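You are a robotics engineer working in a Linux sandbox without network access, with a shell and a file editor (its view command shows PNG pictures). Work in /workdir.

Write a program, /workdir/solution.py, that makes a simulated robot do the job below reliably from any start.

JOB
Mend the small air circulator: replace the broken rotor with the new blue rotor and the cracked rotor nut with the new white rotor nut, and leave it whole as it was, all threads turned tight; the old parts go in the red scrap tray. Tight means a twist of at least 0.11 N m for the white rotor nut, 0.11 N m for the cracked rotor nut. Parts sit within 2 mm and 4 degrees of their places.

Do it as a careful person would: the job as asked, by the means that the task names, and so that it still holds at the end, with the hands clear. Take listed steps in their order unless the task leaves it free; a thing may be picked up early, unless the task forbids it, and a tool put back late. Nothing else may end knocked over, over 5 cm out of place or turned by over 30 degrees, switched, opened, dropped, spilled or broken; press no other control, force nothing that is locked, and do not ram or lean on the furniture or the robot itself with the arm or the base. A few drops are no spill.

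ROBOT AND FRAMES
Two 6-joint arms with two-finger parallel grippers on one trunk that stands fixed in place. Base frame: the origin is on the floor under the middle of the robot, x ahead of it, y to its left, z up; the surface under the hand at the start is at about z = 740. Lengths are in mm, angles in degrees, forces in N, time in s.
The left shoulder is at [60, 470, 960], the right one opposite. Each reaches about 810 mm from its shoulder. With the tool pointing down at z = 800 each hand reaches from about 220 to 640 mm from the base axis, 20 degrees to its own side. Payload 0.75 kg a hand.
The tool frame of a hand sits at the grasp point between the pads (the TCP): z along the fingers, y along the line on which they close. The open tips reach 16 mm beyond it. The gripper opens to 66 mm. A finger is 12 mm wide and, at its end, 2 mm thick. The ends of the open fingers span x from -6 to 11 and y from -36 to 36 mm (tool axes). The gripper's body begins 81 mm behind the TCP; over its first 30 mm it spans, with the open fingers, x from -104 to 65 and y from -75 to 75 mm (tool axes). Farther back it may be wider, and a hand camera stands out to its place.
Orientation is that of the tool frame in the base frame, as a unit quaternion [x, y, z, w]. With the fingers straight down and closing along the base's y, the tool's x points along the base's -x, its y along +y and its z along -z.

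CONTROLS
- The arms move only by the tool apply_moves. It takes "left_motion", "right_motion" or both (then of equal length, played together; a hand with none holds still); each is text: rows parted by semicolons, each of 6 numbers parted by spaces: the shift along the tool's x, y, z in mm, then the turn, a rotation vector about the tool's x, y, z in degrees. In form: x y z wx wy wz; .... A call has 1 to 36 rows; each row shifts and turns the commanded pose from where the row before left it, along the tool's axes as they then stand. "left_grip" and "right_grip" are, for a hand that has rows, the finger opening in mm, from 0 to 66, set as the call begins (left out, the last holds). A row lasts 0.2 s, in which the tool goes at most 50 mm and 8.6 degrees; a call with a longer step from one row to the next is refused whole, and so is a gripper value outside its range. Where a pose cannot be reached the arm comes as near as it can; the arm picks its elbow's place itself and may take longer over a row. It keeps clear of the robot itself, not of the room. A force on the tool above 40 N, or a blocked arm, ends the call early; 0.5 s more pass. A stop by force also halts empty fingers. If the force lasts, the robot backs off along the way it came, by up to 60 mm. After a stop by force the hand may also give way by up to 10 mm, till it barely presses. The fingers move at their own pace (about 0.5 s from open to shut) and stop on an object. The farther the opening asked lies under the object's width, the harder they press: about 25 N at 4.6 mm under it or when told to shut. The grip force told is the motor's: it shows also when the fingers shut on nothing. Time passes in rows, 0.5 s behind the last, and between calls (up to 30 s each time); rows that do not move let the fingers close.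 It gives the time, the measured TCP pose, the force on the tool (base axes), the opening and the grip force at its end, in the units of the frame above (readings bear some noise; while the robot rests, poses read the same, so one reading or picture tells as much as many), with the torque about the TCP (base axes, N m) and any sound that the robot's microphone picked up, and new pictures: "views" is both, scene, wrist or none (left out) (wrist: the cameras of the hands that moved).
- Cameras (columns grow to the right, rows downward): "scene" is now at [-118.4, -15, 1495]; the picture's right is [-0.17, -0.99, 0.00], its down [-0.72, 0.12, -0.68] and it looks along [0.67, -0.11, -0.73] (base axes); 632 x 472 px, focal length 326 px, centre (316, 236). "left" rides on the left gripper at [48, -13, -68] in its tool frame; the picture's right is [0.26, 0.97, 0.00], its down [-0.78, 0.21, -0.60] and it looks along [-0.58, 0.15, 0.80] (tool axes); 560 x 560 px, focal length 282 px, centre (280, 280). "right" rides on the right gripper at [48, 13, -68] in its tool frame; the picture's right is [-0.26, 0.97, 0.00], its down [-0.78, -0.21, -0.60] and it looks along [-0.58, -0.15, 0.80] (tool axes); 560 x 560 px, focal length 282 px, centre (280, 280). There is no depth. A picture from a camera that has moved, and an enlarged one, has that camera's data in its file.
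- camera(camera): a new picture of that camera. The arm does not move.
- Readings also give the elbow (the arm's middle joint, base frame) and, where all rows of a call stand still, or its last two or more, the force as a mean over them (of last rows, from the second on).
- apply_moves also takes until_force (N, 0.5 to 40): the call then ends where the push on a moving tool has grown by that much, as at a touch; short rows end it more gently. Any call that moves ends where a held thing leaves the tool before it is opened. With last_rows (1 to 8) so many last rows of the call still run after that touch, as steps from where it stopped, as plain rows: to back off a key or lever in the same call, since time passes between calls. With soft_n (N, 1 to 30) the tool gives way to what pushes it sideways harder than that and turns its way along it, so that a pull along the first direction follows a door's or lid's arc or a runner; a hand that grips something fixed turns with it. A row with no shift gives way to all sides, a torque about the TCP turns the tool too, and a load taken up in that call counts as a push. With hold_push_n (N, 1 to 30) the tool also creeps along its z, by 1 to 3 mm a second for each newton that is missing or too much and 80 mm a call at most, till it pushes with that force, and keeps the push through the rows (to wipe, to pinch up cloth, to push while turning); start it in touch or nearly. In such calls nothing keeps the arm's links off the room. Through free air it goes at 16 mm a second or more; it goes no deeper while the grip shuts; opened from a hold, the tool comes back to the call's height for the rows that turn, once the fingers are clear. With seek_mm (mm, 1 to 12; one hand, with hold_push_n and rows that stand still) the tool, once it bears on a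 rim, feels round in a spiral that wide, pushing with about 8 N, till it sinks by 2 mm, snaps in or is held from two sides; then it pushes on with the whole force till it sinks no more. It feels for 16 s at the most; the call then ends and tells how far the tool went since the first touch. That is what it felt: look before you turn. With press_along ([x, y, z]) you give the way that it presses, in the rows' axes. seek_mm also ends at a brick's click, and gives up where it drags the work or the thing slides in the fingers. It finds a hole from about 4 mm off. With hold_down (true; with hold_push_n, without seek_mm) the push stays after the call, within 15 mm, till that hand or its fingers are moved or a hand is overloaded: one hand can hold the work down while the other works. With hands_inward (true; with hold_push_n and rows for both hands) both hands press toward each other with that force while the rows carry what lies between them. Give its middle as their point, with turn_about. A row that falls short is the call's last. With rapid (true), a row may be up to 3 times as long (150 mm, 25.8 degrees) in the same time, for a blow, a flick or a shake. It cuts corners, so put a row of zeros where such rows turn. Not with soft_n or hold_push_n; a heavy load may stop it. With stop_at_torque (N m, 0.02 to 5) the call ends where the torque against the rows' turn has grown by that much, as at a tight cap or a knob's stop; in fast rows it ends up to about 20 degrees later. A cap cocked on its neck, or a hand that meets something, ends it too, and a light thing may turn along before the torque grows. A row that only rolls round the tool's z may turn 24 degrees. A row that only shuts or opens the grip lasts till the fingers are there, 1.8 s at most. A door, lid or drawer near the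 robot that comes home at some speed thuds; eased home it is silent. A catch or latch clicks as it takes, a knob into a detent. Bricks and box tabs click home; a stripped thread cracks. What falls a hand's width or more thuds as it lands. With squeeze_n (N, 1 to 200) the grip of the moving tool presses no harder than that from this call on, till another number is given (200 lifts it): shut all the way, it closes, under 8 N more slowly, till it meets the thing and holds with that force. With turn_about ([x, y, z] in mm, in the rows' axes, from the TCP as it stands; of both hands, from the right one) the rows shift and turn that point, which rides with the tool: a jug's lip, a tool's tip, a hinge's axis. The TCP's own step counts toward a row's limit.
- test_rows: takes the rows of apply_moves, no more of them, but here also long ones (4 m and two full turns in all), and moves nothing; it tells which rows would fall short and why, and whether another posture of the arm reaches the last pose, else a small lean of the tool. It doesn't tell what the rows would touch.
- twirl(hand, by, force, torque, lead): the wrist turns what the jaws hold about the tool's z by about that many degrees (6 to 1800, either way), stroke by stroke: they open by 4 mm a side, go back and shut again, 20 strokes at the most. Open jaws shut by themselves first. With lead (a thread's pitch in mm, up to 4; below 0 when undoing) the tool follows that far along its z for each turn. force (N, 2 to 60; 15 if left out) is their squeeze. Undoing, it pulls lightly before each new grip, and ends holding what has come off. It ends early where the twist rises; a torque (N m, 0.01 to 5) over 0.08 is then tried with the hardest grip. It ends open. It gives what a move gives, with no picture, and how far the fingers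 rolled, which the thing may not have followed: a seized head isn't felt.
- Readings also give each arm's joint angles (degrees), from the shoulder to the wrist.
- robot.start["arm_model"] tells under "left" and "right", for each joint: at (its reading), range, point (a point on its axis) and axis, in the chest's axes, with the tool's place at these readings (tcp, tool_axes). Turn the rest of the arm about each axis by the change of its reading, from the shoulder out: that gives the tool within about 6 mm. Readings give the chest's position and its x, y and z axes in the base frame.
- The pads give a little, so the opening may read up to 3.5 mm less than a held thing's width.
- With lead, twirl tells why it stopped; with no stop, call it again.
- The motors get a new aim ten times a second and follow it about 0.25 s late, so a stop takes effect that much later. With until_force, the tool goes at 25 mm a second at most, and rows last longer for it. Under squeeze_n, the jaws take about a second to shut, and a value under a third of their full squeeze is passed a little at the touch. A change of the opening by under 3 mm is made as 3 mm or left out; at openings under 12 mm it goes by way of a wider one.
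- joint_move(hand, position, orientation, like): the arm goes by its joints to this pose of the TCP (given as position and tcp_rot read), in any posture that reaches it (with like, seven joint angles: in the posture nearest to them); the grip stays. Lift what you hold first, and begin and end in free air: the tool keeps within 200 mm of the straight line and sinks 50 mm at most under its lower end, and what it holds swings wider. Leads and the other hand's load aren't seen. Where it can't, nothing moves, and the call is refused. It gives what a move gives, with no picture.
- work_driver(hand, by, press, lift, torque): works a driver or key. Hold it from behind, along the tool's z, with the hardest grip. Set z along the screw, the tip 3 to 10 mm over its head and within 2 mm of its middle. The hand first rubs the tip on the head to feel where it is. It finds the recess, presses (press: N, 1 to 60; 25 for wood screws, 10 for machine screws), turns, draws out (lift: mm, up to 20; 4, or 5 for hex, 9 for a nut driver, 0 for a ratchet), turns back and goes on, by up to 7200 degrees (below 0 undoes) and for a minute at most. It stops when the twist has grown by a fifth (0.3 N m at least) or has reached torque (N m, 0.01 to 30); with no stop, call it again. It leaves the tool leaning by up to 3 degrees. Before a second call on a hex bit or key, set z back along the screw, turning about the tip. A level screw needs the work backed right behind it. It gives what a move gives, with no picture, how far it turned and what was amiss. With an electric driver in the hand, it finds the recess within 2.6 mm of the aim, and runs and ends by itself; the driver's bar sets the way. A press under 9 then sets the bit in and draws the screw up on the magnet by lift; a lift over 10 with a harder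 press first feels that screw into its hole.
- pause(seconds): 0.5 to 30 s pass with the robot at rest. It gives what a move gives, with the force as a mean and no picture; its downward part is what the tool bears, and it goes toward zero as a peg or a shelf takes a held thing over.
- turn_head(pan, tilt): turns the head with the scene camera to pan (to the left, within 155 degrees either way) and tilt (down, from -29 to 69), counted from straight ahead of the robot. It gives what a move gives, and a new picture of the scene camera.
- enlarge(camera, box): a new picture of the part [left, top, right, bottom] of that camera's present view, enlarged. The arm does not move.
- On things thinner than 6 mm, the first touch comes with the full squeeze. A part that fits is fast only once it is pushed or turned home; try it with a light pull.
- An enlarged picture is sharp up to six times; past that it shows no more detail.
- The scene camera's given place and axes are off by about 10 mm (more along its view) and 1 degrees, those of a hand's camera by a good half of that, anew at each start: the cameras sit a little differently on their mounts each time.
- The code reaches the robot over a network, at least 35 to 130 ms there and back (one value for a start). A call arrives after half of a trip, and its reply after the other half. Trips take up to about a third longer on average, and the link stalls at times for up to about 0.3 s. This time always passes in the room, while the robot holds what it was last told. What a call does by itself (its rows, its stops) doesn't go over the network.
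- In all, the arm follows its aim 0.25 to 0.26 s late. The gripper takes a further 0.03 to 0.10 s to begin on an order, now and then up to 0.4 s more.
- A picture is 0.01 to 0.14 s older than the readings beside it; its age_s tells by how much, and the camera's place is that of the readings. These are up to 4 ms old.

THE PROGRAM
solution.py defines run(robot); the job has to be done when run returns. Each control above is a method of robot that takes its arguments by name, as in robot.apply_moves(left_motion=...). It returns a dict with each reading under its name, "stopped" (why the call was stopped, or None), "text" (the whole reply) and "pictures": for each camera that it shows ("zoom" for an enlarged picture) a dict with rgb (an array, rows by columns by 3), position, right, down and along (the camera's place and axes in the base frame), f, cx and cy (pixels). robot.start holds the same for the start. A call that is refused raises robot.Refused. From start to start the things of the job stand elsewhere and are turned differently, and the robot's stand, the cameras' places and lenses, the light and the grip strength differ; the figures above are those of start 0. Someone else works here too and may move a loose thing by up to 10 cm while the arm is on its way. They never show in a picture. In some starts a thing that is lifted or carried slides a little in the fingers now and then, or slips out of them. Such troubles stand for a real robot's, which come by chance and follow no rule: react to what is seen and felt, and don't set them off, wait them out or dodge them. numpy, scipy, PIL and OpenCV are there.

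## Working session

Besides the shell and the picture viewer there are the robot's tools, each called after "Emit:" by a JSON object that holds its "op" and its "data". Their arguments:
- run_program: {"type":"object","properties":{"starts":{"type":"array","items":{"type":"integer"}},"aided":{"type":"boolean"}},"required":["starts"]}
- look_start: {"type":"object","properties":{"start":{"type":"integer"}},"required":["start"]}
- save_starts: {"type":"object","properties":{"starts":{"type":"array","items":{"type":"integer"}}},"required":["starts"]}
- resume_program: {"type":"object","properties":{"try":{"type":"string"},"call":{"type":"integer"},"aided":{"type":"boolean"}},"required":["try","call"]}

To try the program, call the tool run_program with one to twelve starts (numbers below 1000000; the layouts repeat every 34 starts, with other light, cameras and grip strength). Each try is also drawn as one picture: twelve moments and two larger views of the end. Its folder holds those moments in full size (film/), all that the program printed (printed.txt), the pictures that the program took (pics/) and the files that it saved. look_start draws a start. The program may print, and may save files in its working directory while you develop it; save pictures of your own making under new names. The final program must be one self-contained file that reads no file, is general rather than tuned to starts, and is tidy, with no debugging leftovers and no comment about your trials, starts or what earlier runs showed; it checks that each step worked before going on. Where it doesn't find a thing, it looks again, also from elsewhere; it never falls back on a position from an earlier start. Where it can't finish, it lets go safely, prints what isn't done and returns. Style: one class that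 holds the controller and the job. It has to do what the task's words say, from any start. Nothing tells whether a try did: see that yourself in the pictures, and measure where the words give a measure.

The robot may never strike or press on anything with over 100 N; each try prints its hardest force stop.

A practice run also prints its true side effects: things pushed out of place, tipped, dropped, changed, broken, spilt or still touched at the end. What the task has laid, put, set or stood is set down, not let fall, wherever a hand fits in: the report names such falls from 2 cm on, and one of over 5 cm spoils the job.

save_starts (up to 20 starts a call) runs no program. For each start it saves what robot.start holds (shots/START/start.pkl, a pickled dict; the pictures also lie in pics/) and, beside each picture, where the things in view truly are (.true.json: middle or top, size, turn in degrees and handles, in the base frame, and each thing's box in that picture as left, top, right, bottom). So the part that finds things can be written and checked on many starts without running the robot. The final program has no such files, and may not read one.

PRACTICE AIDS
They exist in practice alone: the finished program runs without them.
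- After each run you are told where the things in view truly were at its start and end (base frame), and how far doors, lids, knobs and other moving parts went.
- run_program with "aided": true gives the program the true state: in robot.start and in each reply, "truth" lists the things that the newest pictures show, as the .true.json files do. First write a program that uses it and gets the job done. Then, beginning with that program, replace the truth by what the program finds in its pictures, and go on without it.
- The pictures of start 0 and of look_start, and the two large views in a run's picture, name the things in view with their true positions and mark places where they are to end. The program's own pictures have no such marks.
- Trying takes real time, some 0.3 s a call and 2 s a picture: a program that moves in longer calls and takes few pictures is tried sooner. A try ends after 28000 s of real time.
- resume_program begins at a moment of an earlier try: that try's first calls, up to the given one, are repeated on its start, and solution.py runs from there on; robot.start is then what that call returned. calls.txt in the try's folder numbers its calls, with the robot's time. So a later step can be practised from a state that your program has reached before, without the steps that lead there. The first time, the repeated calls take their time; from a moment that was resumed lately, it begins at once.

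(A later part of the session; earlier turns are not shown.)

```bash
cd /workdir && cat src/job.py
```

```text
    # ------------------------------------------------------------------ handling

    def approach(self, arm, part, heading, lean, roll=0):
        """Look at the part from just above, and bring the open fingers round it."""
        for _ in range(3):
            place = part.pose[:3, 3]
            pose = self.grip_pose(part, place, heading, lean, roll)
            self.travel(arm, self.raised(arm, pose, pose[2, 3] + HOVER), grip=part.width + 14)
            if part.state == "fitted":
                self.confirm(arm, self.host_of(part))
            if not self.sight(arm, part, 5 if part.state == "fitted" else 30):
                if part.shaken or part.state != "fitted":
                    part.state = "missing"
                    part.refuted.append(place[:2])
                part.shaken = True
                raise Setback("the %s isn't where it was seen" % part.name)
            if norm(part.pose[:3, 3] - place) < 10:
                break
        part.refuted.clear()
        pose = self.grip_pose(part, part.pose[:3, 3], heading, lean, roll)
        if part.level < 50 and self.clearance(arm, part, pose) < 2:
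            raise Setback("there is no room for the hand at the %s" % part.name)
        if not self.move(arm, pose) or norm(self.settle(arm, self.pinch(part), carry(pose, self.pinch(part)), 1, 4)) > 4:
            raise Setback("the fingers met something on the way to the %s" % part.name)
        self.relax(arm)

    def shut_on(self, arm, part):
        self.set_grip(arm, 0)
        if abs(arm.gap - part.width) > 2.8:
            self.set_grip(arm, part.width + 14)
            raise Setback("the fingers didn't close on the %s" % part.name)

    def take_over(self, arm, part):
        """Note that the part now rides with the hand, midway between the pads."""
        part.in_hand = inv(self.tool(arm)) @ part.pose
        part.in_hand[1, 3] -= carry(part.in_hand, (part.grip + 5) * UP)[1]
        arm.held, part.state, part.shaken = part, "held", False

    def pick(self, arm, part, plan):
        lift = part.entry + 15 if part.state == "fitted" else 15
        self.approach(arm, part, plan.headings[0], plan.lean)
        self.shut_on(arm, part)
        self.take_over(arm, part)
        if part is self.guard and part.level > 50 and self.holds_fast(arm, 6):
            self.release(arm, "fitted", part.level)
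            for pin in self.pins:
                pin.latched = None
            raise Setback("the guard is still held by a pin")
        self.rise(arm, lift)

    def release(self, arm, state, level):
        part, arm.held = arm.held, None
        pose = self.tool(arm) @ part.in_hand
        part.pose, part.level, part.state = upright(np.r_[pose[:2, 3], level], turn_of(pose)), level, state
        self.set_grip(arm, part.width + 14)
        self.follow_fan()
        self.rise(arm, part.height - part.grip + 10)

    def set_down(self, arm, target, heading):
        part = arm.held
        self.travel(arm, shifted(self.carry_pose(part, target, heading), 30 * UP))
        self.measure_hold(arm)
        self.move(arm, shifted(self.carry_pose(part, target, heading), -0.5 * UP), pace=10, free=False)
        self.release(arm, "loose", target[2, 3])

    def insert(self, arm, host, seat, heading):
        """Bring the held part into its seat in the host. Where it is blocked, tap on the likeliest untried place."""
        part = arm.held
        self.travel(arm, shifted(self.carry_pose(part, host.pose @ frame(seat), heading), (part.entry + 15) * UP))
        if not self.measure_hold(arm):
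            raise Setback("the %s isn't seen in the fingers" % part.name)
        if part is not self.guard:
            self.confirm(arm, self.host_of(part) if host is self.fan else host, 8)
        foot, mouth = part.in_hand[:3, 3], carry(host.pose, seat + part.entry * UP)
        self.move(arm, shifted(self.carry_pose(part, host.pose @ frame(seat), heading), (part.entry + 6) * UP))
        slant = self.slant(arm, foot)
        places = np.array([[x, y, 0] for x in range(-12, 13) for y in range(-12, 13)]) / 3
        odds = np.exp(-norm(places, axis=1) ** 2 / 3.5)
        for _ in range(7):
            offset = places[(np.exp(-norm(places[:, None] - places, axis=2) ** 4) @ odds).argmax()]
            self.settle(arm, foot, mouth + offset + 3.5 * slant, 0.45, 8)
            landing = carry(self.tool(arm), foot) - mouth
            if self.lower(arm, foot, mouth[2] - 1.5, 3, slant) < mouth[2] + 1:
                self.lower(arm, foot, mouth[2] - part.bite - 2.5, 5 if part in self.pins else 3)
            if part is self.guard:
                self.rock(arm, 2)
                self.lower(arm, foot, seat[2] - 2, 4)
            rim = carry(self.tool(arm) @ part.in_hand, LUGS * (part is self.guard))
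            if rim[:, 2].max() < mouth[2] - part.bite or part is self.new_nut and self.holds_fast(arm):
                return
            odds *= 1 - 0.85 * np.exp(-norm(places - landing + landing[2] * slant, axis=1) ** 4)
            here = carry(self.tool(arm), foot)
            self.creep(arm, foot, here + (mouth[2] + 3.5 - here[2]) * slant)
        raise Setback("the %s doesn't go into its place" % part.name)

    def holds_fast(self, arm, force=4):
        """Pull lightly on the held part. Tells whether it stayed; otherwise the hand is a little higher now."""
        foot = arm.held.in_hand[:3, 3]
        low = carry(self.tool(arm), foot)
        for pull in range(0, force + 1, 2):
            self.creep(arm, foot, low + 5 * UP, -pull)
            if carry(self.tool(arm), foot)[2] > low[2] + 2.8:
                return False
        self.relax(arm)
        return True

    def need(self, arm, part, places, leans=range(0, 51, 5)):
        plan = self.plan(arm, part, places, leans)
        if plan is None:
            raise Setback("the %s hand finds no way to hold the %s" % (arm.name, part.name))
        self.park(self.other(arm))
        return plan

    def carry_to(self, arm, part, place):
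        """Pick the part up unless it is in the hand. Gives the heading for holding it at the place."""
        if arm.held is not part:
            if part.state == "missing":
                self.search(part)
            plan = self.need(arm, part, [part.pose[:3, 3], place])
            part.lean = plan.lean
            self.pick(arm, part, plan)
        return self.need(arm, part, [place], [part.lean]).headings[0]

    def bring_within_reach(self, arm, part, place, leans):
        """Have a part stand where this arm can pick it up for the place, moving it with either arm if need be."""
        if part.state == "missing":
            self.search(part)
        if arm.held is part and not self.plan(arm, part, [place], [part.lean]):
            carrier = arm
        elif arm.held is part or part.state != "held" and self.plan(arm, part, [part.pose[:3, 3], place], leans):
            return
        else:
            plans = [(plan.lean, k) for k, other in enumerate(self.arms)
                     if (plan := self.plan(other, part, [part.pose[:3, 3]]))]
            carrier = next((other for other in self.arms if other.held is part), None)
            if carrier is None and not plans:
                raise Setback("neither hand can get at the %s" % part.name)
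            carrier = carrier or self.arms[min(plans)[1]]
        self.set_aside(carrier, part, self.arms)

    def set_aside(self, arm, part, arms):
        spot = self.free_spot(part, arms)
        self.set_down(arm, frame(spot), self.carry_to(arm, part, spot))

    # ------------------------------------------------------------------ turning

    def stand_over(self, part, roll):
        """Bring the open right hand round a part on the fan's axis, as upright as the reach allows."""
        arm, place = self.right, part.pose[:3, 3]
        heading = self.azimuth(arm, place)
        for part.lean in range(16):
            if self.joints_for(arm, self.grip_pose(part, place + 8 * UP, heading, part.lean), 4) is not None:
                break
        self.park(self.left)
        self.approach(arm, part, heading, part.lean, roll)

    def twist(self, part, roll, push=0, pace=21):
        """Roll the right hand to this angle from its arm's bearing, while it pushes down on the part."""
        arm = self.right
        path = np.linspace(arm.q, np.r_[arm.q[:5], -roll], int(abs(roll + arm.q[5]) / pace) + 2)
        self.follow(arm, [arm.q] * (2 if push else 0) + list(path), wound=self.winding(arm, self.pinch(part), push),
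                    rapid=True)
        if self.stop and "left the tool" not in self.stop:
            raise Setback("the hand was stopped at the %s" % part.name)

    def let_go(self, part):
        self.relax(self.right)
        self.set_grip(self.right, part.width + 14)

    def wrench(self, part, turn, push):
        """Turn a part on the fan's axis while pushing down on it. Gives how far the fan turned along."""
        before = turn_of(self.fan.pose)
        self.stand_over(part, -turn / 2)
        self.shut_on(self.right, part)
        self.twist(part, turn / 2, push, pace=4)
        self.let_go(part)
        self.fan.pose = self.fan.pose @ upright(0, turn / 2)
        self.survey()
        return wrapped(turn_of(self.fan.pose) - before)

    def turn_fan(self, wanted):
        """Turn the closed fan by the guard's hub while a turn is wanted; should the hub slip, bear some of its weight."""
        for pull in (1, 2, 3, 4, 4):
            if wanted():
                self.wrench(self.guard, wanted() + np.copysign(3, wanted()), -pull)
        if wanted():
            raise Setback("the fan doesn't turn on its board")

    def turn_to_reach(self, pin):
        """The turn of the fan that an upright hand needs to reach the pin."""
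        for turn in sorted(range(-90, 91, 3), key=abs):
            fan = self.fan.pose @ upright(0, turn)
            pose = self.grip_pose(pin, carry(fan, pin.seat), turn_of(fan), 0)
            if self.joints_for(self.right, pose, 10 if turn else 3) is not None:
                return turn
        raise Setback("the guard pin is out of reach")

    def turn_to_start(self):
        return -turn_of(self.fan.pose) if abs(turn_of(self.fan.pose)) > 8 else 0

    def swing_back(self, nut, roll):
        """Let go of the nut, turn the open hand back and centre it for the next stroke."""
        arm, point = self.right, self.pinch(nut)
        self.let_go(nut)
        self.twist(nut, roll)
        self.sight(arm, self.rim, 6)
        self.settle(arm, point, carry(self.grip_pose(nut, nut.pose[:3, 3], 0, nut.lean), point), 0.8, 4)
        self.relax(arm)

    def follow_thread(self, nut, turn):
        nut.proud = np.clip(nut.proud + turn / 360 * THREAD_PITCH, 0, THREAD_LENGTH)
        self.follow_fan()

    def unscrew(self):
        arm, nut = self.right, self.old_nut
        if nut.state != "fitted":
            return
        self.survey()
        for push in (10, 16, 22) if nut.proud == 0 else ():
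            turned = self.wrench(nut, 28, push)
            if turned < 8:
                break
            self.wrench(nut, -turned, 0)
        self.stand_over(nut, -STROKE)
        turns = nut.proud / THREAD_PITCH
        while turns < 2 * THREAD_LENGTH / THREAD_PITCH:
            self.shut_on(arm, nut)
            self.twist(nut, STROKE, 8)
            self.follow_thread(nut, 2 * STROKE)
            turns += STROKE / 180
            if turns > THREAD_LENGTH / THREAD_PITCH + 0.7 and self.comes_off(nut):
                return
            self.swing_back(nut, -STROKE)
        raise Setback("the cracked nut doesn't come off")

    def comes_off(self, nut):
        """Lift the gripped nut a little, and keep it if the fan stays behind."""
        arm, low = self.right, self.tool(self.right)
        self.take_over(arm, nut)
        self.rise(arm, 10)
        if self.tool(arm)[2, 3] > low[2, 3] + 5 and self.sight(arm, self.rim, 4):
            nut.lean, nut.in_hand = 0, frame(nut.in_hand[:3, 3], aim(0, 0)[:3, :3])
            self.rise(arm, 12)
            return True
        self.move(arm, low, free=False)
        arm.held, nut.state = None, "fitted"
        return False

    def screw_on(self):
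        """Run the white nut down till its twist shows it tight, and find it tight again under a new grip."""
        arm, nut = self.right, self.new_nut
        self.survey()
        self.stand_over(nut, STROKE)
        tight = False
        for _ in range(14):
            self.shut_on(arm, nut)
            if nut.proud - STROKE / 180 * THREAD_PITCH > 0.5:
                self.turn_down(nut, STROKE, -STROKE, 21)
            else:
                was_tight = tight
                end, tight = self.feel_down(nut, 3 if tight else 10)
                if was_tight and tight and STROKE - end < 40:
                    self.let_go(nut)
                    return
            self.swing_back(nut, STROKE)
        raise Setback("the white nut doesn't get tight")

    def turn_down(self, nut, start, end, pace):
        """Turn the nut on with the fan pressed down. Gives its twist beyond the wrist's usual friction."""
        self.twist(nut, end, 10, pace)
        self.follow_thread(nut, end - start)
        self.twists.append(self.now["right_ft_torque"][2])
        return self.twists[-1] - np.median(self.twists)

    def feel_down(self, nut, step):
        """Make a stroke in short steps till the twist is high, or stays raised as the fan slips.

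        Gives the last roll, and whether that happened.
        """
        roll, raised = STROKE, 0
        while roll - step >= -STROKE:
            twist = self.turn_down(nut, roll, roll - step, 8)
            roll, raised = roll - step, raised + step if twist > TIGHT else 0
            if twist > 1.8 * TIGHT or raised > 22:
                return roll, True
            step = 3.5 if twist > 0.6 * TIGHT else min(2 * step, 10)
        return roll, False

    # ------------------------------------------------------------------ the steps

    def prepare(self):
        for arm in self.arms:
            self.park(arm)
        if not self.right.views:
            self.find_fan()
            self.calibrate(self.right, RIGHT_OUTLOOKS)
            self.park(self.right)
        if not self.left.views:
            self.calibrate(self.left, LEFT_OUTLOOKS)
        for thing in (self.new_nut, self.new_rotor, self.tray):
            self.search(thing)

    def loosen_pin(self, pin):
        """Draw a pin out of its catch, and leave it standing in the guard's lug to ride along."""
        for push, pull in [(8, 0), (12, 0), (10, 4), (16, 8), (12, 8)] if pin.latched is not False else ():
            self.turn_fan(partial(self.turn_to_reach, pin))
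            self.squeeze_pin(pin, push, pull)
            if not pin.latched:
                pin.latched = False
                return
        if pin.latched:
            raise Setback("the guard pin doesn't come loose")

    def squeeze_pin(self, pin, push, most):
        """Upright fingers that shut with their tips pressed on the lug squeeze the pin's collar upward.

        A pull on top of that must stay light, or the fan would tip.
        """
        arm, point = self.right, self.pinch(pin)
        self.park(self.left)
        self.approach(arm, pin, turn_of(self.fan.pose), 0)
        self.set_grip(arm, pin.width + 5)
        self.lower(arm, point, pin.level + 13, push)
        low = carry(self.tool(arm), point)
        self.shut_on(arm, pin)
        for pull in range(0, most + 1, 2):
            if pin.latched and carry(self.tool(arm), point)[2] < low[2] + 2:
                self.creep(arm, point, low + 4 * UP, -pull)
        rise = self.lower(arm, point, low[2] + 1.5, 3, self.slant(arm, point)) - low[2]
        if rise > 3.5:
            pin.pose = shifted(pin.pose, (rise + 1) * UP)
            self.take_over(arm, pin)
            self.stand_pin(pin)
        else:
            self.let_go(pin)
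            self.rise(arm, 20)

    def stand_pin(self, pin):
        """Put a pin that has come out back into its lug."""
        self.insert(self.right, self.fan, pin.seat, self.carry_to(self.right, pin, self.seat_of(pin)))
        self.release(self.right, "fitted", pin.seat[2])

    def lay_guard_aside(self):
        for pin in self.pins if self.guard.state == "fitted" else ():
            self.loosen_pin(pin)
        self.carry_to(self.right, self.guard, GUARD_REST)
        self.set_down(self.right, frame(GUARD_REST), None)

    def scrap(self, part, offset):
        """Lay an old part in the tray with the left hand, and see that it is there."""
        arm = self.left
        if part is self.old_nut:
            self.unscrew()
        if part.state == "missing":
            self.search(part)
        if part.level != TRAY_FLOOR or part.state == "held":
            self.bring_within_reach(arm, part, carry(self.tray.pose, offset), range(0, 36, 5))
            heading = self.carry_to(arm, part, carry(self.tray.pose, offset))
            self.travel(arm, self.raised(arm, self.carry_pose(part, self.tray.pose @ frame(offset), heading), 150))
            self.find_tray()
            self.set_down(arm, self.tray.pose @ frame(offset), heading)
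        self.check_tray([part])

    def find_tray(self):
        view = self.overview()
        if not self.locate(view, self.tray, 110):
            self.search(self.tray)
            raise Setback("the scrap tray isn't where it was seen")
        return view

    def check_tray(self, parts):
        self.park(self.left)
        view = self.find_tray()
        for part in parts:
            score, places = self.tint_map(view, part, self.tray.pose[:3, 3], 140)
            best = np.unravel_index(score.argmax(), score.shape)
            part.state = "scrapped" if score[best] > 0.15 and self.beside_tray(places[best]) < -8 else "missing"
            if part.state == "missing":
                raise Setback("the %s isn't seen in the tray" % part.name)

    def fit_rotor(self):
        arm, rotor = self.right, self.new_rotor
        self.bring_within_reach(arm, rotor, self.seat_of(rotor), range(0, 21, 5))
        heading = self.carry_to(arm, rotor, self.seat_of(rotor))
        self.insert(arm, self.fan, rotor.seat, heading)
        self.move(arm, self.carry_pose(rotor, frame(self.seat_of(rotor)), heading), pace=6, free=False)
        self.release(arm, "fitted", rotor.seat[2])
        self.check_seat(rotor)

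    def check_seat(self, part):
        """Look from above the fan whether the part sits right down in its place."""
        self.survey()
        part.shaken = not self.sight(self.right, part, 4) or norm(part.pose[:3, 3] - self.seat_of(part)) > 2.5
        if part.shaken:
            raise Setback("the %s isn't seen sitting in its place" % part.name)

    def fit_nut(self):
        if self.new_nut.state != "fitted":
            self.start_nut()
        self.screw_on()
        self.check_seat(self.new_nut)

    def start_nut(self):
        arm, nut = self.right, self.new_nut
        self.bring_within_reach(arm, nut, self.seat_of(nut), range(0, 21, 5))
        heading = self.carry_to(arm, nut, self.seat_of(nut))
        self.insert(arm, self.fan, nut.seat, heading)
        foot = nut.in_hand[:3, 3]
        axis = frame(carry(self.tool(arm), foot))
        self.move(arm, axis @ upright(0, -30) @ inv(axis) @ self.tool(arm), free=False, wound=self.winding(arm, foot, 3))
        if not self.holds_fast(arm):
            raise Setback("the white nut doesn't take the thread")
        nut.proud = THREAD_LENGTH
        self.release(arm, "fitted", nut.seat[2])

    def fit_guard(self):
        """The guard in the hand hides the fan, so the fan is measured first."""
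        arm, guard = self.right, self.guard
        if arm.held is guard:
            self.set_down(arm, frame(GUARD_REST), None)
        self.survey()
        self.carry_to(arm, guard, self.seat_of(guard))
        self.insert(arm, self.fan, guard.seat, None)
        self.relax(arm)
        self.release(arm, "fitted", guard.seat[2])
        self.check_seat(guard)

    def fasten_guard(self):
        for _ in range(2):
            for pin in self.pins[::-1]:
                if pin.state != "fitted":
                    self.stand_pin(pin)
                if not pin.latched:
                    self.press_pin(pin)
            self.turn_fan(self.turn_to_start)

    def press_pin(self, pin):
        """Press the pin with the shut fingertips till its catch is heard, or it bears more than any catch would."""
        arm, top, tip = self.right, self.seat_of(pin) + 24.5 * UP, np.array([3.0, 0, 16])
        plan = self.need(arm, pin, [self.seat_of(pin)])
        pose = aim(top, plan.headings[0], plan.lean) @ frame(-tip)
        self.travel(arm, self.raised(arm, pose, pose[2, 3] + 14), grip=pin.width + 14)
        self.confirm(arm, self.fan)
        if not self.sight(arm, pin, 4):
            raise Setback("the guard pin isn't seen standing in its lug")
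        self.set_grip(arm, 0)
        self.settle(arm, tip, pin.pose[:3, 3] + 30 * UP, 1, 5)
        for force in (8, 16, 26):
            if not pin.latched:
                height = self.lower(arm, tip, top[2] - 4, force)
                pin.latched = pin.latched or force > 20 and self.now["right_wrist_force"][2] > 15 and height < top[2] + 2
        self.relax(arm)
        self.rise(arm, 20)
        if not pin.latched:
            raise Setback("the guard pin doesn't snap home")

    def check_all(self):
        """Look once more at the closed fan and the tray, and bring the hands clear."""
        for part, offset in self.scrap_places():
            if part.state != "scrapped":
                self.scrap(part, offset)
        self.check_seat(self.guard)
        self.park(self.right)
        self.check_tray([self.old_nut, self.old_rotor])

    def scrap_places(self):
        return [(self.old_nut, [-75, 0, TRAY_FLOOR]), (self.old_rotor, [30, 0, TRAY_FLOOR])]

    def steps(self):
        return [("finding the fan and the parts", self.prepare),
                ("taking off the guard", self.lay_guard_aside),
                *[("putting the %s in the tray" % part.name, partial(self.scrap, part, offset))
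                  for part, offset in self.scrap_places()],
                ("fitting the blue rotor", self.fit_rotor),
                ("screwing the white nut on tight", self.fit_nut),
                ("fitting the guard", self.fit_guard),
                ("pressing the guard pins home", self.fasten_guard),
                ("checking the work", self.check_all)]

    # ------------------------------------------------------------------ the job

    def withdraw(self):
        """Stop pressing and bring both hands clear of the work."""
        for arm in self.arms:
            if self.tool(arm)[2, 3] < 150:
                self.relax(arm)
                if not arm.held and arm.gap > 5:
                    self.set_grip(arm, min(arm.gap + 5, 66))
                self.rise(arm, 40)
        for arm in self.arms:
            self.park(arm)

    def recover(self):
        """After a setback, draw back and see whether the fan still stands where it did."""
        self.withdraw()
        if self.right.views:
            before = self.fan.pose
            if self.locate(self.overview(), self.rim, 110) and norm((self.fan.pose - before)[:2, 3]) < 8:
                self.fan.pose = before
                self.follow_fan()
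            if not self.right.held:
                self.survey()

    def attempt(self, name, step):
        for tries in range(6):
            try:
                if tries:
                    self.recover()
                step()
                return True
            except (Setback, ValueError, cv2.error) as setback:
                print("While %s: %s." % (name, setback))
        return False

    def give_up(self):
        """Set down whatever is in the hands, and bring them clear."""
        with suppress(Setback):
            self.withdraw()
        for arm in self.arms:
            with suppress(Setback):
                if arm.held is self.guard:
                    self.set_down(arm, frame(GUARD_REST), None)
                elif arm.held:
                    self.set_aside(arm, arm.held, [arm])
            with suppress(Setback):
                self.park(arm)

    def run(self):
        steps = self.steps()
        for k, (name, step) in enumerate(steps):
            if not self.attempt(name, step):
                self.give_up()
                print("Not done: %s." % "; ".join(name for name, _ in steps[k:]))
                return
        print("The air circulator is mended.")
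```

```bash
cd /workdir && cat src/vision.py
```

```text
    # ------------------------------------------------------------------ seeing

    def picture(self, camera, box=None):
        """A new white-balanced picture, in which the board's grey is about one."""
        if box is None:
            shot = self.call("camera", camera=camera)["pictures"][camera]
        else:
            shot = self.call("enlarge", camera=camera, box=[int(v) for v in box])["pictures"]["zoom"]
        return self.develop(camera, shot)

    def develop(self, camera, shot):
        image = cv2.GaussianBlur(shot["rgb"].astype(np.float32), (0, 0), 0.7)
        if camera not in self.greys:
            pixels = image[::4, ::4].reshape(-1, 3)
            level = pixels.mean(1)
            pixels = pixels[(level > 60) & (level < 215)]
            tint = np.ptp(pixels, axis=1) / pixels.mean(1)
            self.greys[camera] = np.median(pixels[tint <= np.percentile(tint, 30)], axis=0)
        axes = Rotation.from_matrix(np.transpose([shot["right"], shot["down"], shot["along"]])).as_matrix()
        return SimpleNamespace(image=image / self.greys[camera], focal=shot["f"], camera=camera,
                               centre=np.array([shot["cx"], shot["cy"]]), size=np.array(image.shape[1::-1]),
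                               pose=frame(shot["position"] - self.origin, axes),
                               hidden=np.zeros(image.shape[:2], np.uint8))

    def hide(self, view, points):
        """Leave out of the view all that lies behind the hull of these points, given in the camera's frame."""
        points = np.c_[points[:, :2], np.maximum(points[:, 2], 5)]
        cv2.fillConvexPoly(view.hidden, cv2.convexHull(self.project(view, points).astype(np.int32)), 1)

    def look(self, arm, place=None):
        """A picture from the hand's camera, with its calibrated pose; round a given place, enlarged twice."""
        box = None
        if place is not None:
            ray = carry(inv(self.tool(arm) @ self.lens(arm, arm.fit)), place)
            middle = np.clip(ray[:2] / max(ray[2], 1) * 282 + 280, 140, 420).round()
            box = np.r_[middle - 140, middle + 140]
        return self.place_view(arm, self.picture(arm.name, box))

    def overview(self):
        """A picture of the whole work place from the head's camera, with its calibrated pose."""
        view = self.picture("scene", [96, 71, 536, 401])
        view.pose = view.pose @ self.head_error
        self.take_grey(view)
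        return view

    def place_view(self, arm, view):
        lens = self.lens(arm, arm.fit)
        view.pose, view.q, view.hidden = self.tool(arm) @ lens, arm.q, 0 * view.hidden
        for side in (1, -1):
            self.hide(view, carry(inv(lens), (FINGER_HULL + [0, arm.gap / 2, 0]) * [1, side, 1]))
        return view

    @staticmethod
    def project(view, points):
        """Pixels for points given in the camera's frame."""
        return points[..., :2] / np.maximum(points[..., 2:], 1) * view.focal + view.centre

    @staticmethod
    def sample(image, pixels):
        pixels = np.clip(pixels - 0.5, -9, 9999).astype(np.float32)
        colours = cv2.remap(image, pixels, None, cv2.INTER_LINEAR, borderMode=cv2.BORDER_REPLICATE)
        return np.dstack([colours, np.log((colours[..., 0] + 0.08) / (colours[..., 1] + 0.08))])

    def shown(self, view, pixels):
        """Which pixels lie in the picture and clear of the fingers."""
        inside = ((pixels > 3) & (pixels < view.size - 3)).all(-1)
        index = np.clip(pixels, 0, view.size - 1).astype(int)
        return inside & (view.hidden[index[..., 1], index[..., 0]] == 0)

    def take_grey(self, view):
        """Renew the white balance from the bare board, wherever the view shows enough of it."""
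        x, y = np.meshgrid(np.arange(-165, 130, 8.0), np.arange(-290, 260, 8.0))
        pixels = self.project(view, carry(inv(view.pose), np.dstack([x, y, 0 * x])))
        colours = self.sample(view.image, pixels)[self.shown(view, pixels) & (np.hypot(x, y) > 130), :3]
        tints = np.log(colours + 0.02) - np.log(colours + 0.02).mean(1, keepdims=True)
        colours = colours[(np.abs(tints).max(1) < 0.2) & (colours.mean(1) > 0.5) & (colours.mean(1) < 1.5)]
        if len(colours) > 150:
            grey = np.median(colours, axis=0)
            self.greys[view.camera] = self.greys[view.camera] * grey
            view.image = view.image / grey

    def level_view(self, view, centre, span, cell):
        """The view laid on a level grid around the centre: its colours, which of them are shown, and their places."""
        steps = np.arange(-int(span / cell), int(span / cell) + 1) * cell
        x, y = np.meshgrid(steps, steps)
        places = np.dstack([x, y, 0 * x]) + centre
        pixels = self.project(view, carry(inv(view.pose), places))
        return self.sample(view.image, pixels), self.shown(view, pixels), places

    def blob_map(self, view, colour, centre, radius, span, cell):
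        """How well a level disc of this colour and size stands out, on a grid around the centre."""
        margin = int(3 * radius / cell)
        colours, shown, places = self.level_view(view, centre, span + margin * cell, cell)
        score = shown * (cv2.GaussianBlur(colours @ colour, (0, 0), 0.55 * radius / cell)
                         - cv2.GaussianBlur(colours @ colour, (0, 0), 1.4 * radius / cell))
        return score[margin:-margin, margin:-margin], places[margin:-margin, margin:-margin]

    def tint_map(self, view, thing, centre, span):
        """How well a patch of the thing's tint stands out, however it may lie, on a grid around the centre."""
        colours, shown, places = self.level_view(view, centre + 0.7 * thing.height * UP, span, 2)
        red, green, blue = np.log(colours[..., :3] + 0.08).transpose(2, 0, 1)
        misses = np.dstack([red - green, blue - green, 0.6 * green]) - thing.tint
        likeness = np.exp(-(misses ** 2).sum(-1) / 0.03)
        return (cv2.GaussianBlur(likeness * shown, (0, 0), thing.patch / 4)
                - cv2.GaussianBlur(likeness, (0, 0), thing.patch)), places

    def scan(self, view, thing, pose, span, turns):
        """Try a thing's outline at shifts and turns round a pose. Gives the best score and its pose."""
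        steps = np.arange(-(span // thing.pitch), span // thing.pitch + 1) * thing.pitch
        shifts = np.array([[x, y, 0] for x in steps for y in steps])
        best = (-1, pose)
        for turn in turns:
            turned = pose @ upright(0, turn)
            outline = placed(turned, thing.outline(carry(inv(turned), view.pose[:3, 3])))
            outline = outline[::len(outline) // 100 + 1]
            inner, outer = (self.project(view, carry(inv(view.pose), shifts[:, None] + outline[:, :3] + side))
                            for side in (-thing.pitch * outline[:, 6:9], thing.pitch * outline[:, 6:9]))
            drops = contrast(self.sample(view.image, inner), self.sample(view.image, outer), outline[:, 9:])
            scores = (np.clip(drops / 0.25, -0.3, 1) * self.shown(view, inner) * self.shown(view, outer)).mean(1)
            scores -= abs(turn) * 2e-4
            if scores.max() > best[0]:
                best = (scores.max(), shifted(turned, shifts[scores.argmax()]))
        return best

    def find_edges(self, view, relative, outline, reach):
        """Search across each point of the outline for the place where its colour ends."""
        points = carry(relative, outline[:, :3])
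        pixels = self.project(view, points)
        tangents, outs = (self.project(view, points + 0.01 * outline[:, k:k + 3] @ relative[:3, :3].T) - pixels
                          for k in (3, 6))
        normals = np.c_[-tangents[:, 1], tangents[:, 0]] / (norm(tangents, axis=1)[:, None] + 1e-12)
        normals *= np.sign((outs * normals).sum(1))[:, None]
        offsets = np.arange(-reach - 3, reach + 3.01, 0.5)
        colours = self.sample(view.image, pixels[:, None] + normals[:, None] * offsets[:, None])
        drops = contrast(colours[:, 3:-9], colours[:, 9:-3], outline[:, None, 9:])
        falls = contrast(colours[:, :-2], colours[:, 2:], outline[:, None, 9:])
        best = (drops * (1 - 0.3 * (offsets[6:-6] / reach) ** 2)).argmax(1)
        window = best[:, None] + np.arange(2, 11)
        weights = np.maximum(np.take_along_axis(falls, window - 1, 1), 0) ** 2 + 1e-12
        found = pixels + normals * ((weights * offsets[window]).sum(1) / weights.sum(1))[:, None]
        visible = self.shown(view, pixels) & (points[:, 2] > 15)
        return found, normals, visible, visible & (drops.max(1) > 0.07) & self.shown(view, found)

    def match(self, view, relative, shape, spread, reach, start=None, grain=1):
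        """Fit a shape's pose in the camera's frame to the edges in the view.

        The spread (deviations or a covariance, in the shape's frame) tells how sure the given pose is;
        reach and grain, in pixels, how far off its edges may lie at first and in the end.
        """
        prior = inv(spread if np.ndim(spread) == 2 else np.diag(np.square(spread)))
        step = np.zeros(6) if start is None else start
        reaches = [max(grain + 1, reach * 0.65 ** k) for k in range(int(np.log(max(reach / 2, 1)) / 0.43) + 3)]
        for reach in reaches:
            outline = shape(inv(relative @ nudge(step))[:3, 3])
            found, normals, visible, good = self.find_edges(view, relative @ nudge(step), outline, reach)

            def misses(x):
                pixels = self.project(view, carry(relative @ nudge(x), outline[good, :3]))
                return ((pixels - found[good]) * normals[good]).sum(1)

            scale = max(grain / 2, reach / 5)
            for _ in range(4):
                miss, jacobian = slopes(misses, step)
                weights = 1 / (scale ** 2 + miss ** 2) / 3
                information = jacobian.T @ (jacobian * weights[:, None])
                step = step - np.linalg.solve(information + prior, jacobian.T @ (weights * miss) + prior @ step)
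        pose = relative @ nudge(step)
        miss, jacobian = slopes(lambda x: misses(step_of(nudge(step) @ nudge(x))), np.zeros(6))
        weights = 1 / (scale ** 2 + miss ** 2) / 3
        hits = int((np.abs(miss) < grain).sum())
        return SimpleNamespace(pose=pose, hits=hits, share=hits / max(visible.sum(), 1), odds=step @ prior @ step,
                               information=jacobian.T @ (jacobian * weights[:, None]),
                               gradient=jacobian.T @ (weights * miss))

    # ------------------------------------------------------------------ calibrating

    def seen_from(self, arm, q, fit):
        """The work frame in the camera's frame; without joint angles, the tool's frame in it."""
        lens = self.lens(arm, fit)
        return inv(lens if q is None else self.tool(arm, q, fit) @ lens)

    def expected(self, arm, q):
        """What seen_from gives with the present calibration, and the covariance of that."""
        relative = self.seen_from(arm, q, arm.fit)
        jacobian = slopes(lambda fit: step_of(inv(relative) @ self.seen_from(arm, q, fit)), arm.fit)[1]
        return relative, jacobian @ arm.doubt @ jacobian.T + self.view_noise(relative, q)

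    @staticmethod
    def view_noise(relative, q):
        """The scatter that no calibration explains, as a covariance in the seen frame."""
        if q is None:
            return np.diag(np.square([0.4, 0.4, 0.4, 0.4, 0.4, 0.4]))
        ahead = relative.copy()
        ahead[2, 3] -= 80
        jacobian = slopes(lambda x: step_of(inv(ahead) @ nudge(x) @ ahead), np.zeros(6))[1]
        return jacobian @ np.diag(VIEW_NOISE ** 2) @ jacobian.T

    def learn(self, arm, q, result):
        """Add a matched view to the arm's calibration, and fit the calibration to all views."""
        damping = inv(np.eye(6) + result.information @ self.view_noise(result.pose, q))
        arm.views.append((q, inv(result.pose), damping @ result.information, damping @ result.gradient))
        for _ in range(2):
            information, gradient = np.diag(FIT_SPREAD ** -2), arm.fit / FIT_SPREAD ** 2
            for q, back, weight, pull in arm.views:
                miss, jacobian = slopes(lambda fit: step_of(back @ self.seen_from(arm, q, fit)), arm.fit)
                information = information + jacobian.T @ weight @ jacobian
                gradient = gradient + jacobian.T @ (weight @ miss + pull)
            arm.doubt = inv(information)
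            arm.fit = arm.fit - arm.doubt @ gradient

    def sight_fingers(self, arm, view):
        """Find the camera's place on the hand from the outline of the open fingers."""
        outline = np.vstack([
            edge(*(ends + [0, arm.gap / 2, 0]) * [1, side, 1], np.multiply(out, [1, side, 1]), DARK, count)
            for ends, out, count in zip(FINGER_EDGES, ([1, 1, 0], [0, -1, 1], [-1, -1, 0]), (20, 6, 30))
            for side in (1, -1)])
        shade = SimpleNamespace(**vars(view))
        shade.image, shade.hidden = np.minimum(view.image, 0.75), 0 * view.hidden
        relative, spread = self.expected(arm, None)
        result = max((self.match(shade, relative, lambda eye: outline, spread, reach) for reach in (60, 35, 15)),
                     key=lambda result: result.hits)
        if result.share > 0.75:
            self.learn(arm, None, result)
        self.place_view(arm, view)

    def sight_scene(self, arm, view, share):
        """Match the closed fan and the board in a view from the hand, and learn from it if this share of them fits."""
        relative, spread = self.expected(arm, view.q)
        view.pose = inv(relative)
        marks = self.scene_outline(view.pose[:3, 3])[::5, :3]
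        marks = marks[self.shown(view, self.project(view, carry(relative, marks)))]
        if len(marks) < 6:
            return False
        jacobian = slopes(lambda x: self.project(view, carry(relative @ nudge(x), marks)).ravel(), np.zeros(6))[1]
        blur = np.sqrt(np.percentile(((jacobian @ spread) * jacobian).sum(1), 80))
        start = self.first_guess(view, relative, spread) if blur > 3 and len(arm.views) < 3 else None
        result = self.match(view, relative, self.scene_outline, 2 * spread, np.clip(3 * blur, 5, 12), start)
        if result.hits < 40 or result.share < share or result.odds > 25:
            return False
        self.learn(arm, view.q, result)
        return True

    @staticmethod
    def scene_outline(eye):
        """The edges of the board, the empty pin holders and the closed fan."""
        (x0, y0), (x1, y1) = BOARD
        rim = ring(104.2 * UP, 82, WHITE, 120)
        return np.vstack([
            edge([x1, y0, 0], [x1, y1, 0], [1, 0, 0], DARK, 75), edge([x0, y0, 0], [x1, y0, 0], [0, -1, 0], DARK, 33),
            edge([x0, y1, 0], [x1, y1, 0], [0, 1, 0], DARK, 33), rim[np.abs(rim[:, 0]) > 14],
            far_side(ring(134.2 * UP, 20.9, TEAL, 48), eye),
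            *[ring(holder + 12 * UP, 3.3, DARK, 24) for holder in HOLDERS],
            *[rectangle(holder + 12 * UP, (11.06, 11.06), ORANGE + WHITE, 10) for holder in HOLDERS],
            *[far_side(ring(lug + 115.9 * UP, 8.5, ORANGE, 32), eye) for lug in LUGS]])

    def first_guess(self, view, relative, spread):
        """A first step toward the fan's pose in the view, from the coloured hub and pins."""
        marks, pixels = [], []
        for colour, centre, radius in self.coloured_marks():
            score, places = self.blob_map(view, colour, centre, radius, 55, 1.5)
            best = np.unravel_index(score.argmax(), score.shape)
            if score[best] > 0.12:
                marks.append(centre)
                pixels.append(self.project(view, carry(relative, places[best])))
        step = np.zeros(6)
        for scale in (40, 20, 10, 5, 3, 3) if marks else ():
            miss, jacobian = slopes(
                lambda x: (self.project(view, carry(relative @ nudge(x), marks)) - pixels).ravel(), step)
            weights = np.repeat(1 / (1 + (norm(miss.reshape(-1, 2), axis=1) / scale) ** 2), 2) / 9
            step = step - np.linalg.solve(jacobian.T @ (jacobian * weights[:, None]) + inv(spread),
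                                          jacobian.T @ (weights * miss) + inv(spread) @ step)
        return step

    @staticmethod
    def coloured_marks():
        return [(TEAL, 133 * UP, 21)] + [(ORANGE, lug + 114 * UP, 9) for lug in LUGS]

    def find_fan(self):
        """Find the fan with the head's camera and put the work frame there."""
        self.call("turn_head", pan=-8, tilt=50)
        view = self.picture("scene", [96, 71, 536, 401])
        middle = np.array([480, -130, BOARD_HEIGHT]) - self.origin
        maps = [self.blob_map(view, colour, centre + middle, radius, 280, 3)
                for colour, centre, radius in self.coloured_marks()]
        score = np.prod([np.clip(score, 0, 0.4) for score, _ in maps], axis=0)
        best = np.unravel_index(score.argmax(), score.shape)
        if score[best] < 0.08 ** 3:
            raise Setback("the fan isn't seen")
        shift = maps[0][1][best] * [1, 1, 0]
        self.origin, view.pose = self.origin + shift, shifted(view.pose, -shift)
        result = self.match(view, inv(view.pose), self.scene_outline, [6, 6, 12, 1.2, 1.2, 1.2], 10)
        if result.share < 0.4:
            raise Setback("the fan's board isn't seen")
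        self.head_error = inv(result.pose @ view.pose)

    def calibrate(self, arm, outlooks):
        """Look at the scene from these outlooks; a doubtful view waits till the clear ones have been learnt."""
        doubtful = []
        for place, turn, lean, distance in outlooks:
            self.travel(arm, self.outlook(arm, place, turn, lean, distance), grip=66)
            view = self.look(arm, place if distance < 80 else None)
            if distance >= 80:
                self.take_grey(view)
            if not arm.views:
                self.sight_fingers(arm, view)
            if not self.sight_scene(arm, view, 0.72):
                doubtful.append(view)
        if sum(not self.sight_scene(arm, view, 0.5) for view in doubtful) > 0.4 * len(outlooks):
            arm.fit, arm.doubt, arm.views = np.zeros(18), np.diag(FIT_SPREAD ** 2), []
            raise Setback("the %s hand's camera doesn't see the fan as expected" % arm.name)

    def outlook(self, arm, place, turn, lean, distance):
        """A pose that points at the place from a distance, drawn back and leaning as far as the reach needs."""
        azimuth = self.azimuth(arm, place)
        for extra in range(60):
            pose = aim(place - 3 * extra * along(azimuth), azimuth + turn, lean + extra / 2) @ frame(-distance * UP)
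            if self.joints_for(arm, pose) is not None:
                break
        return pose
```

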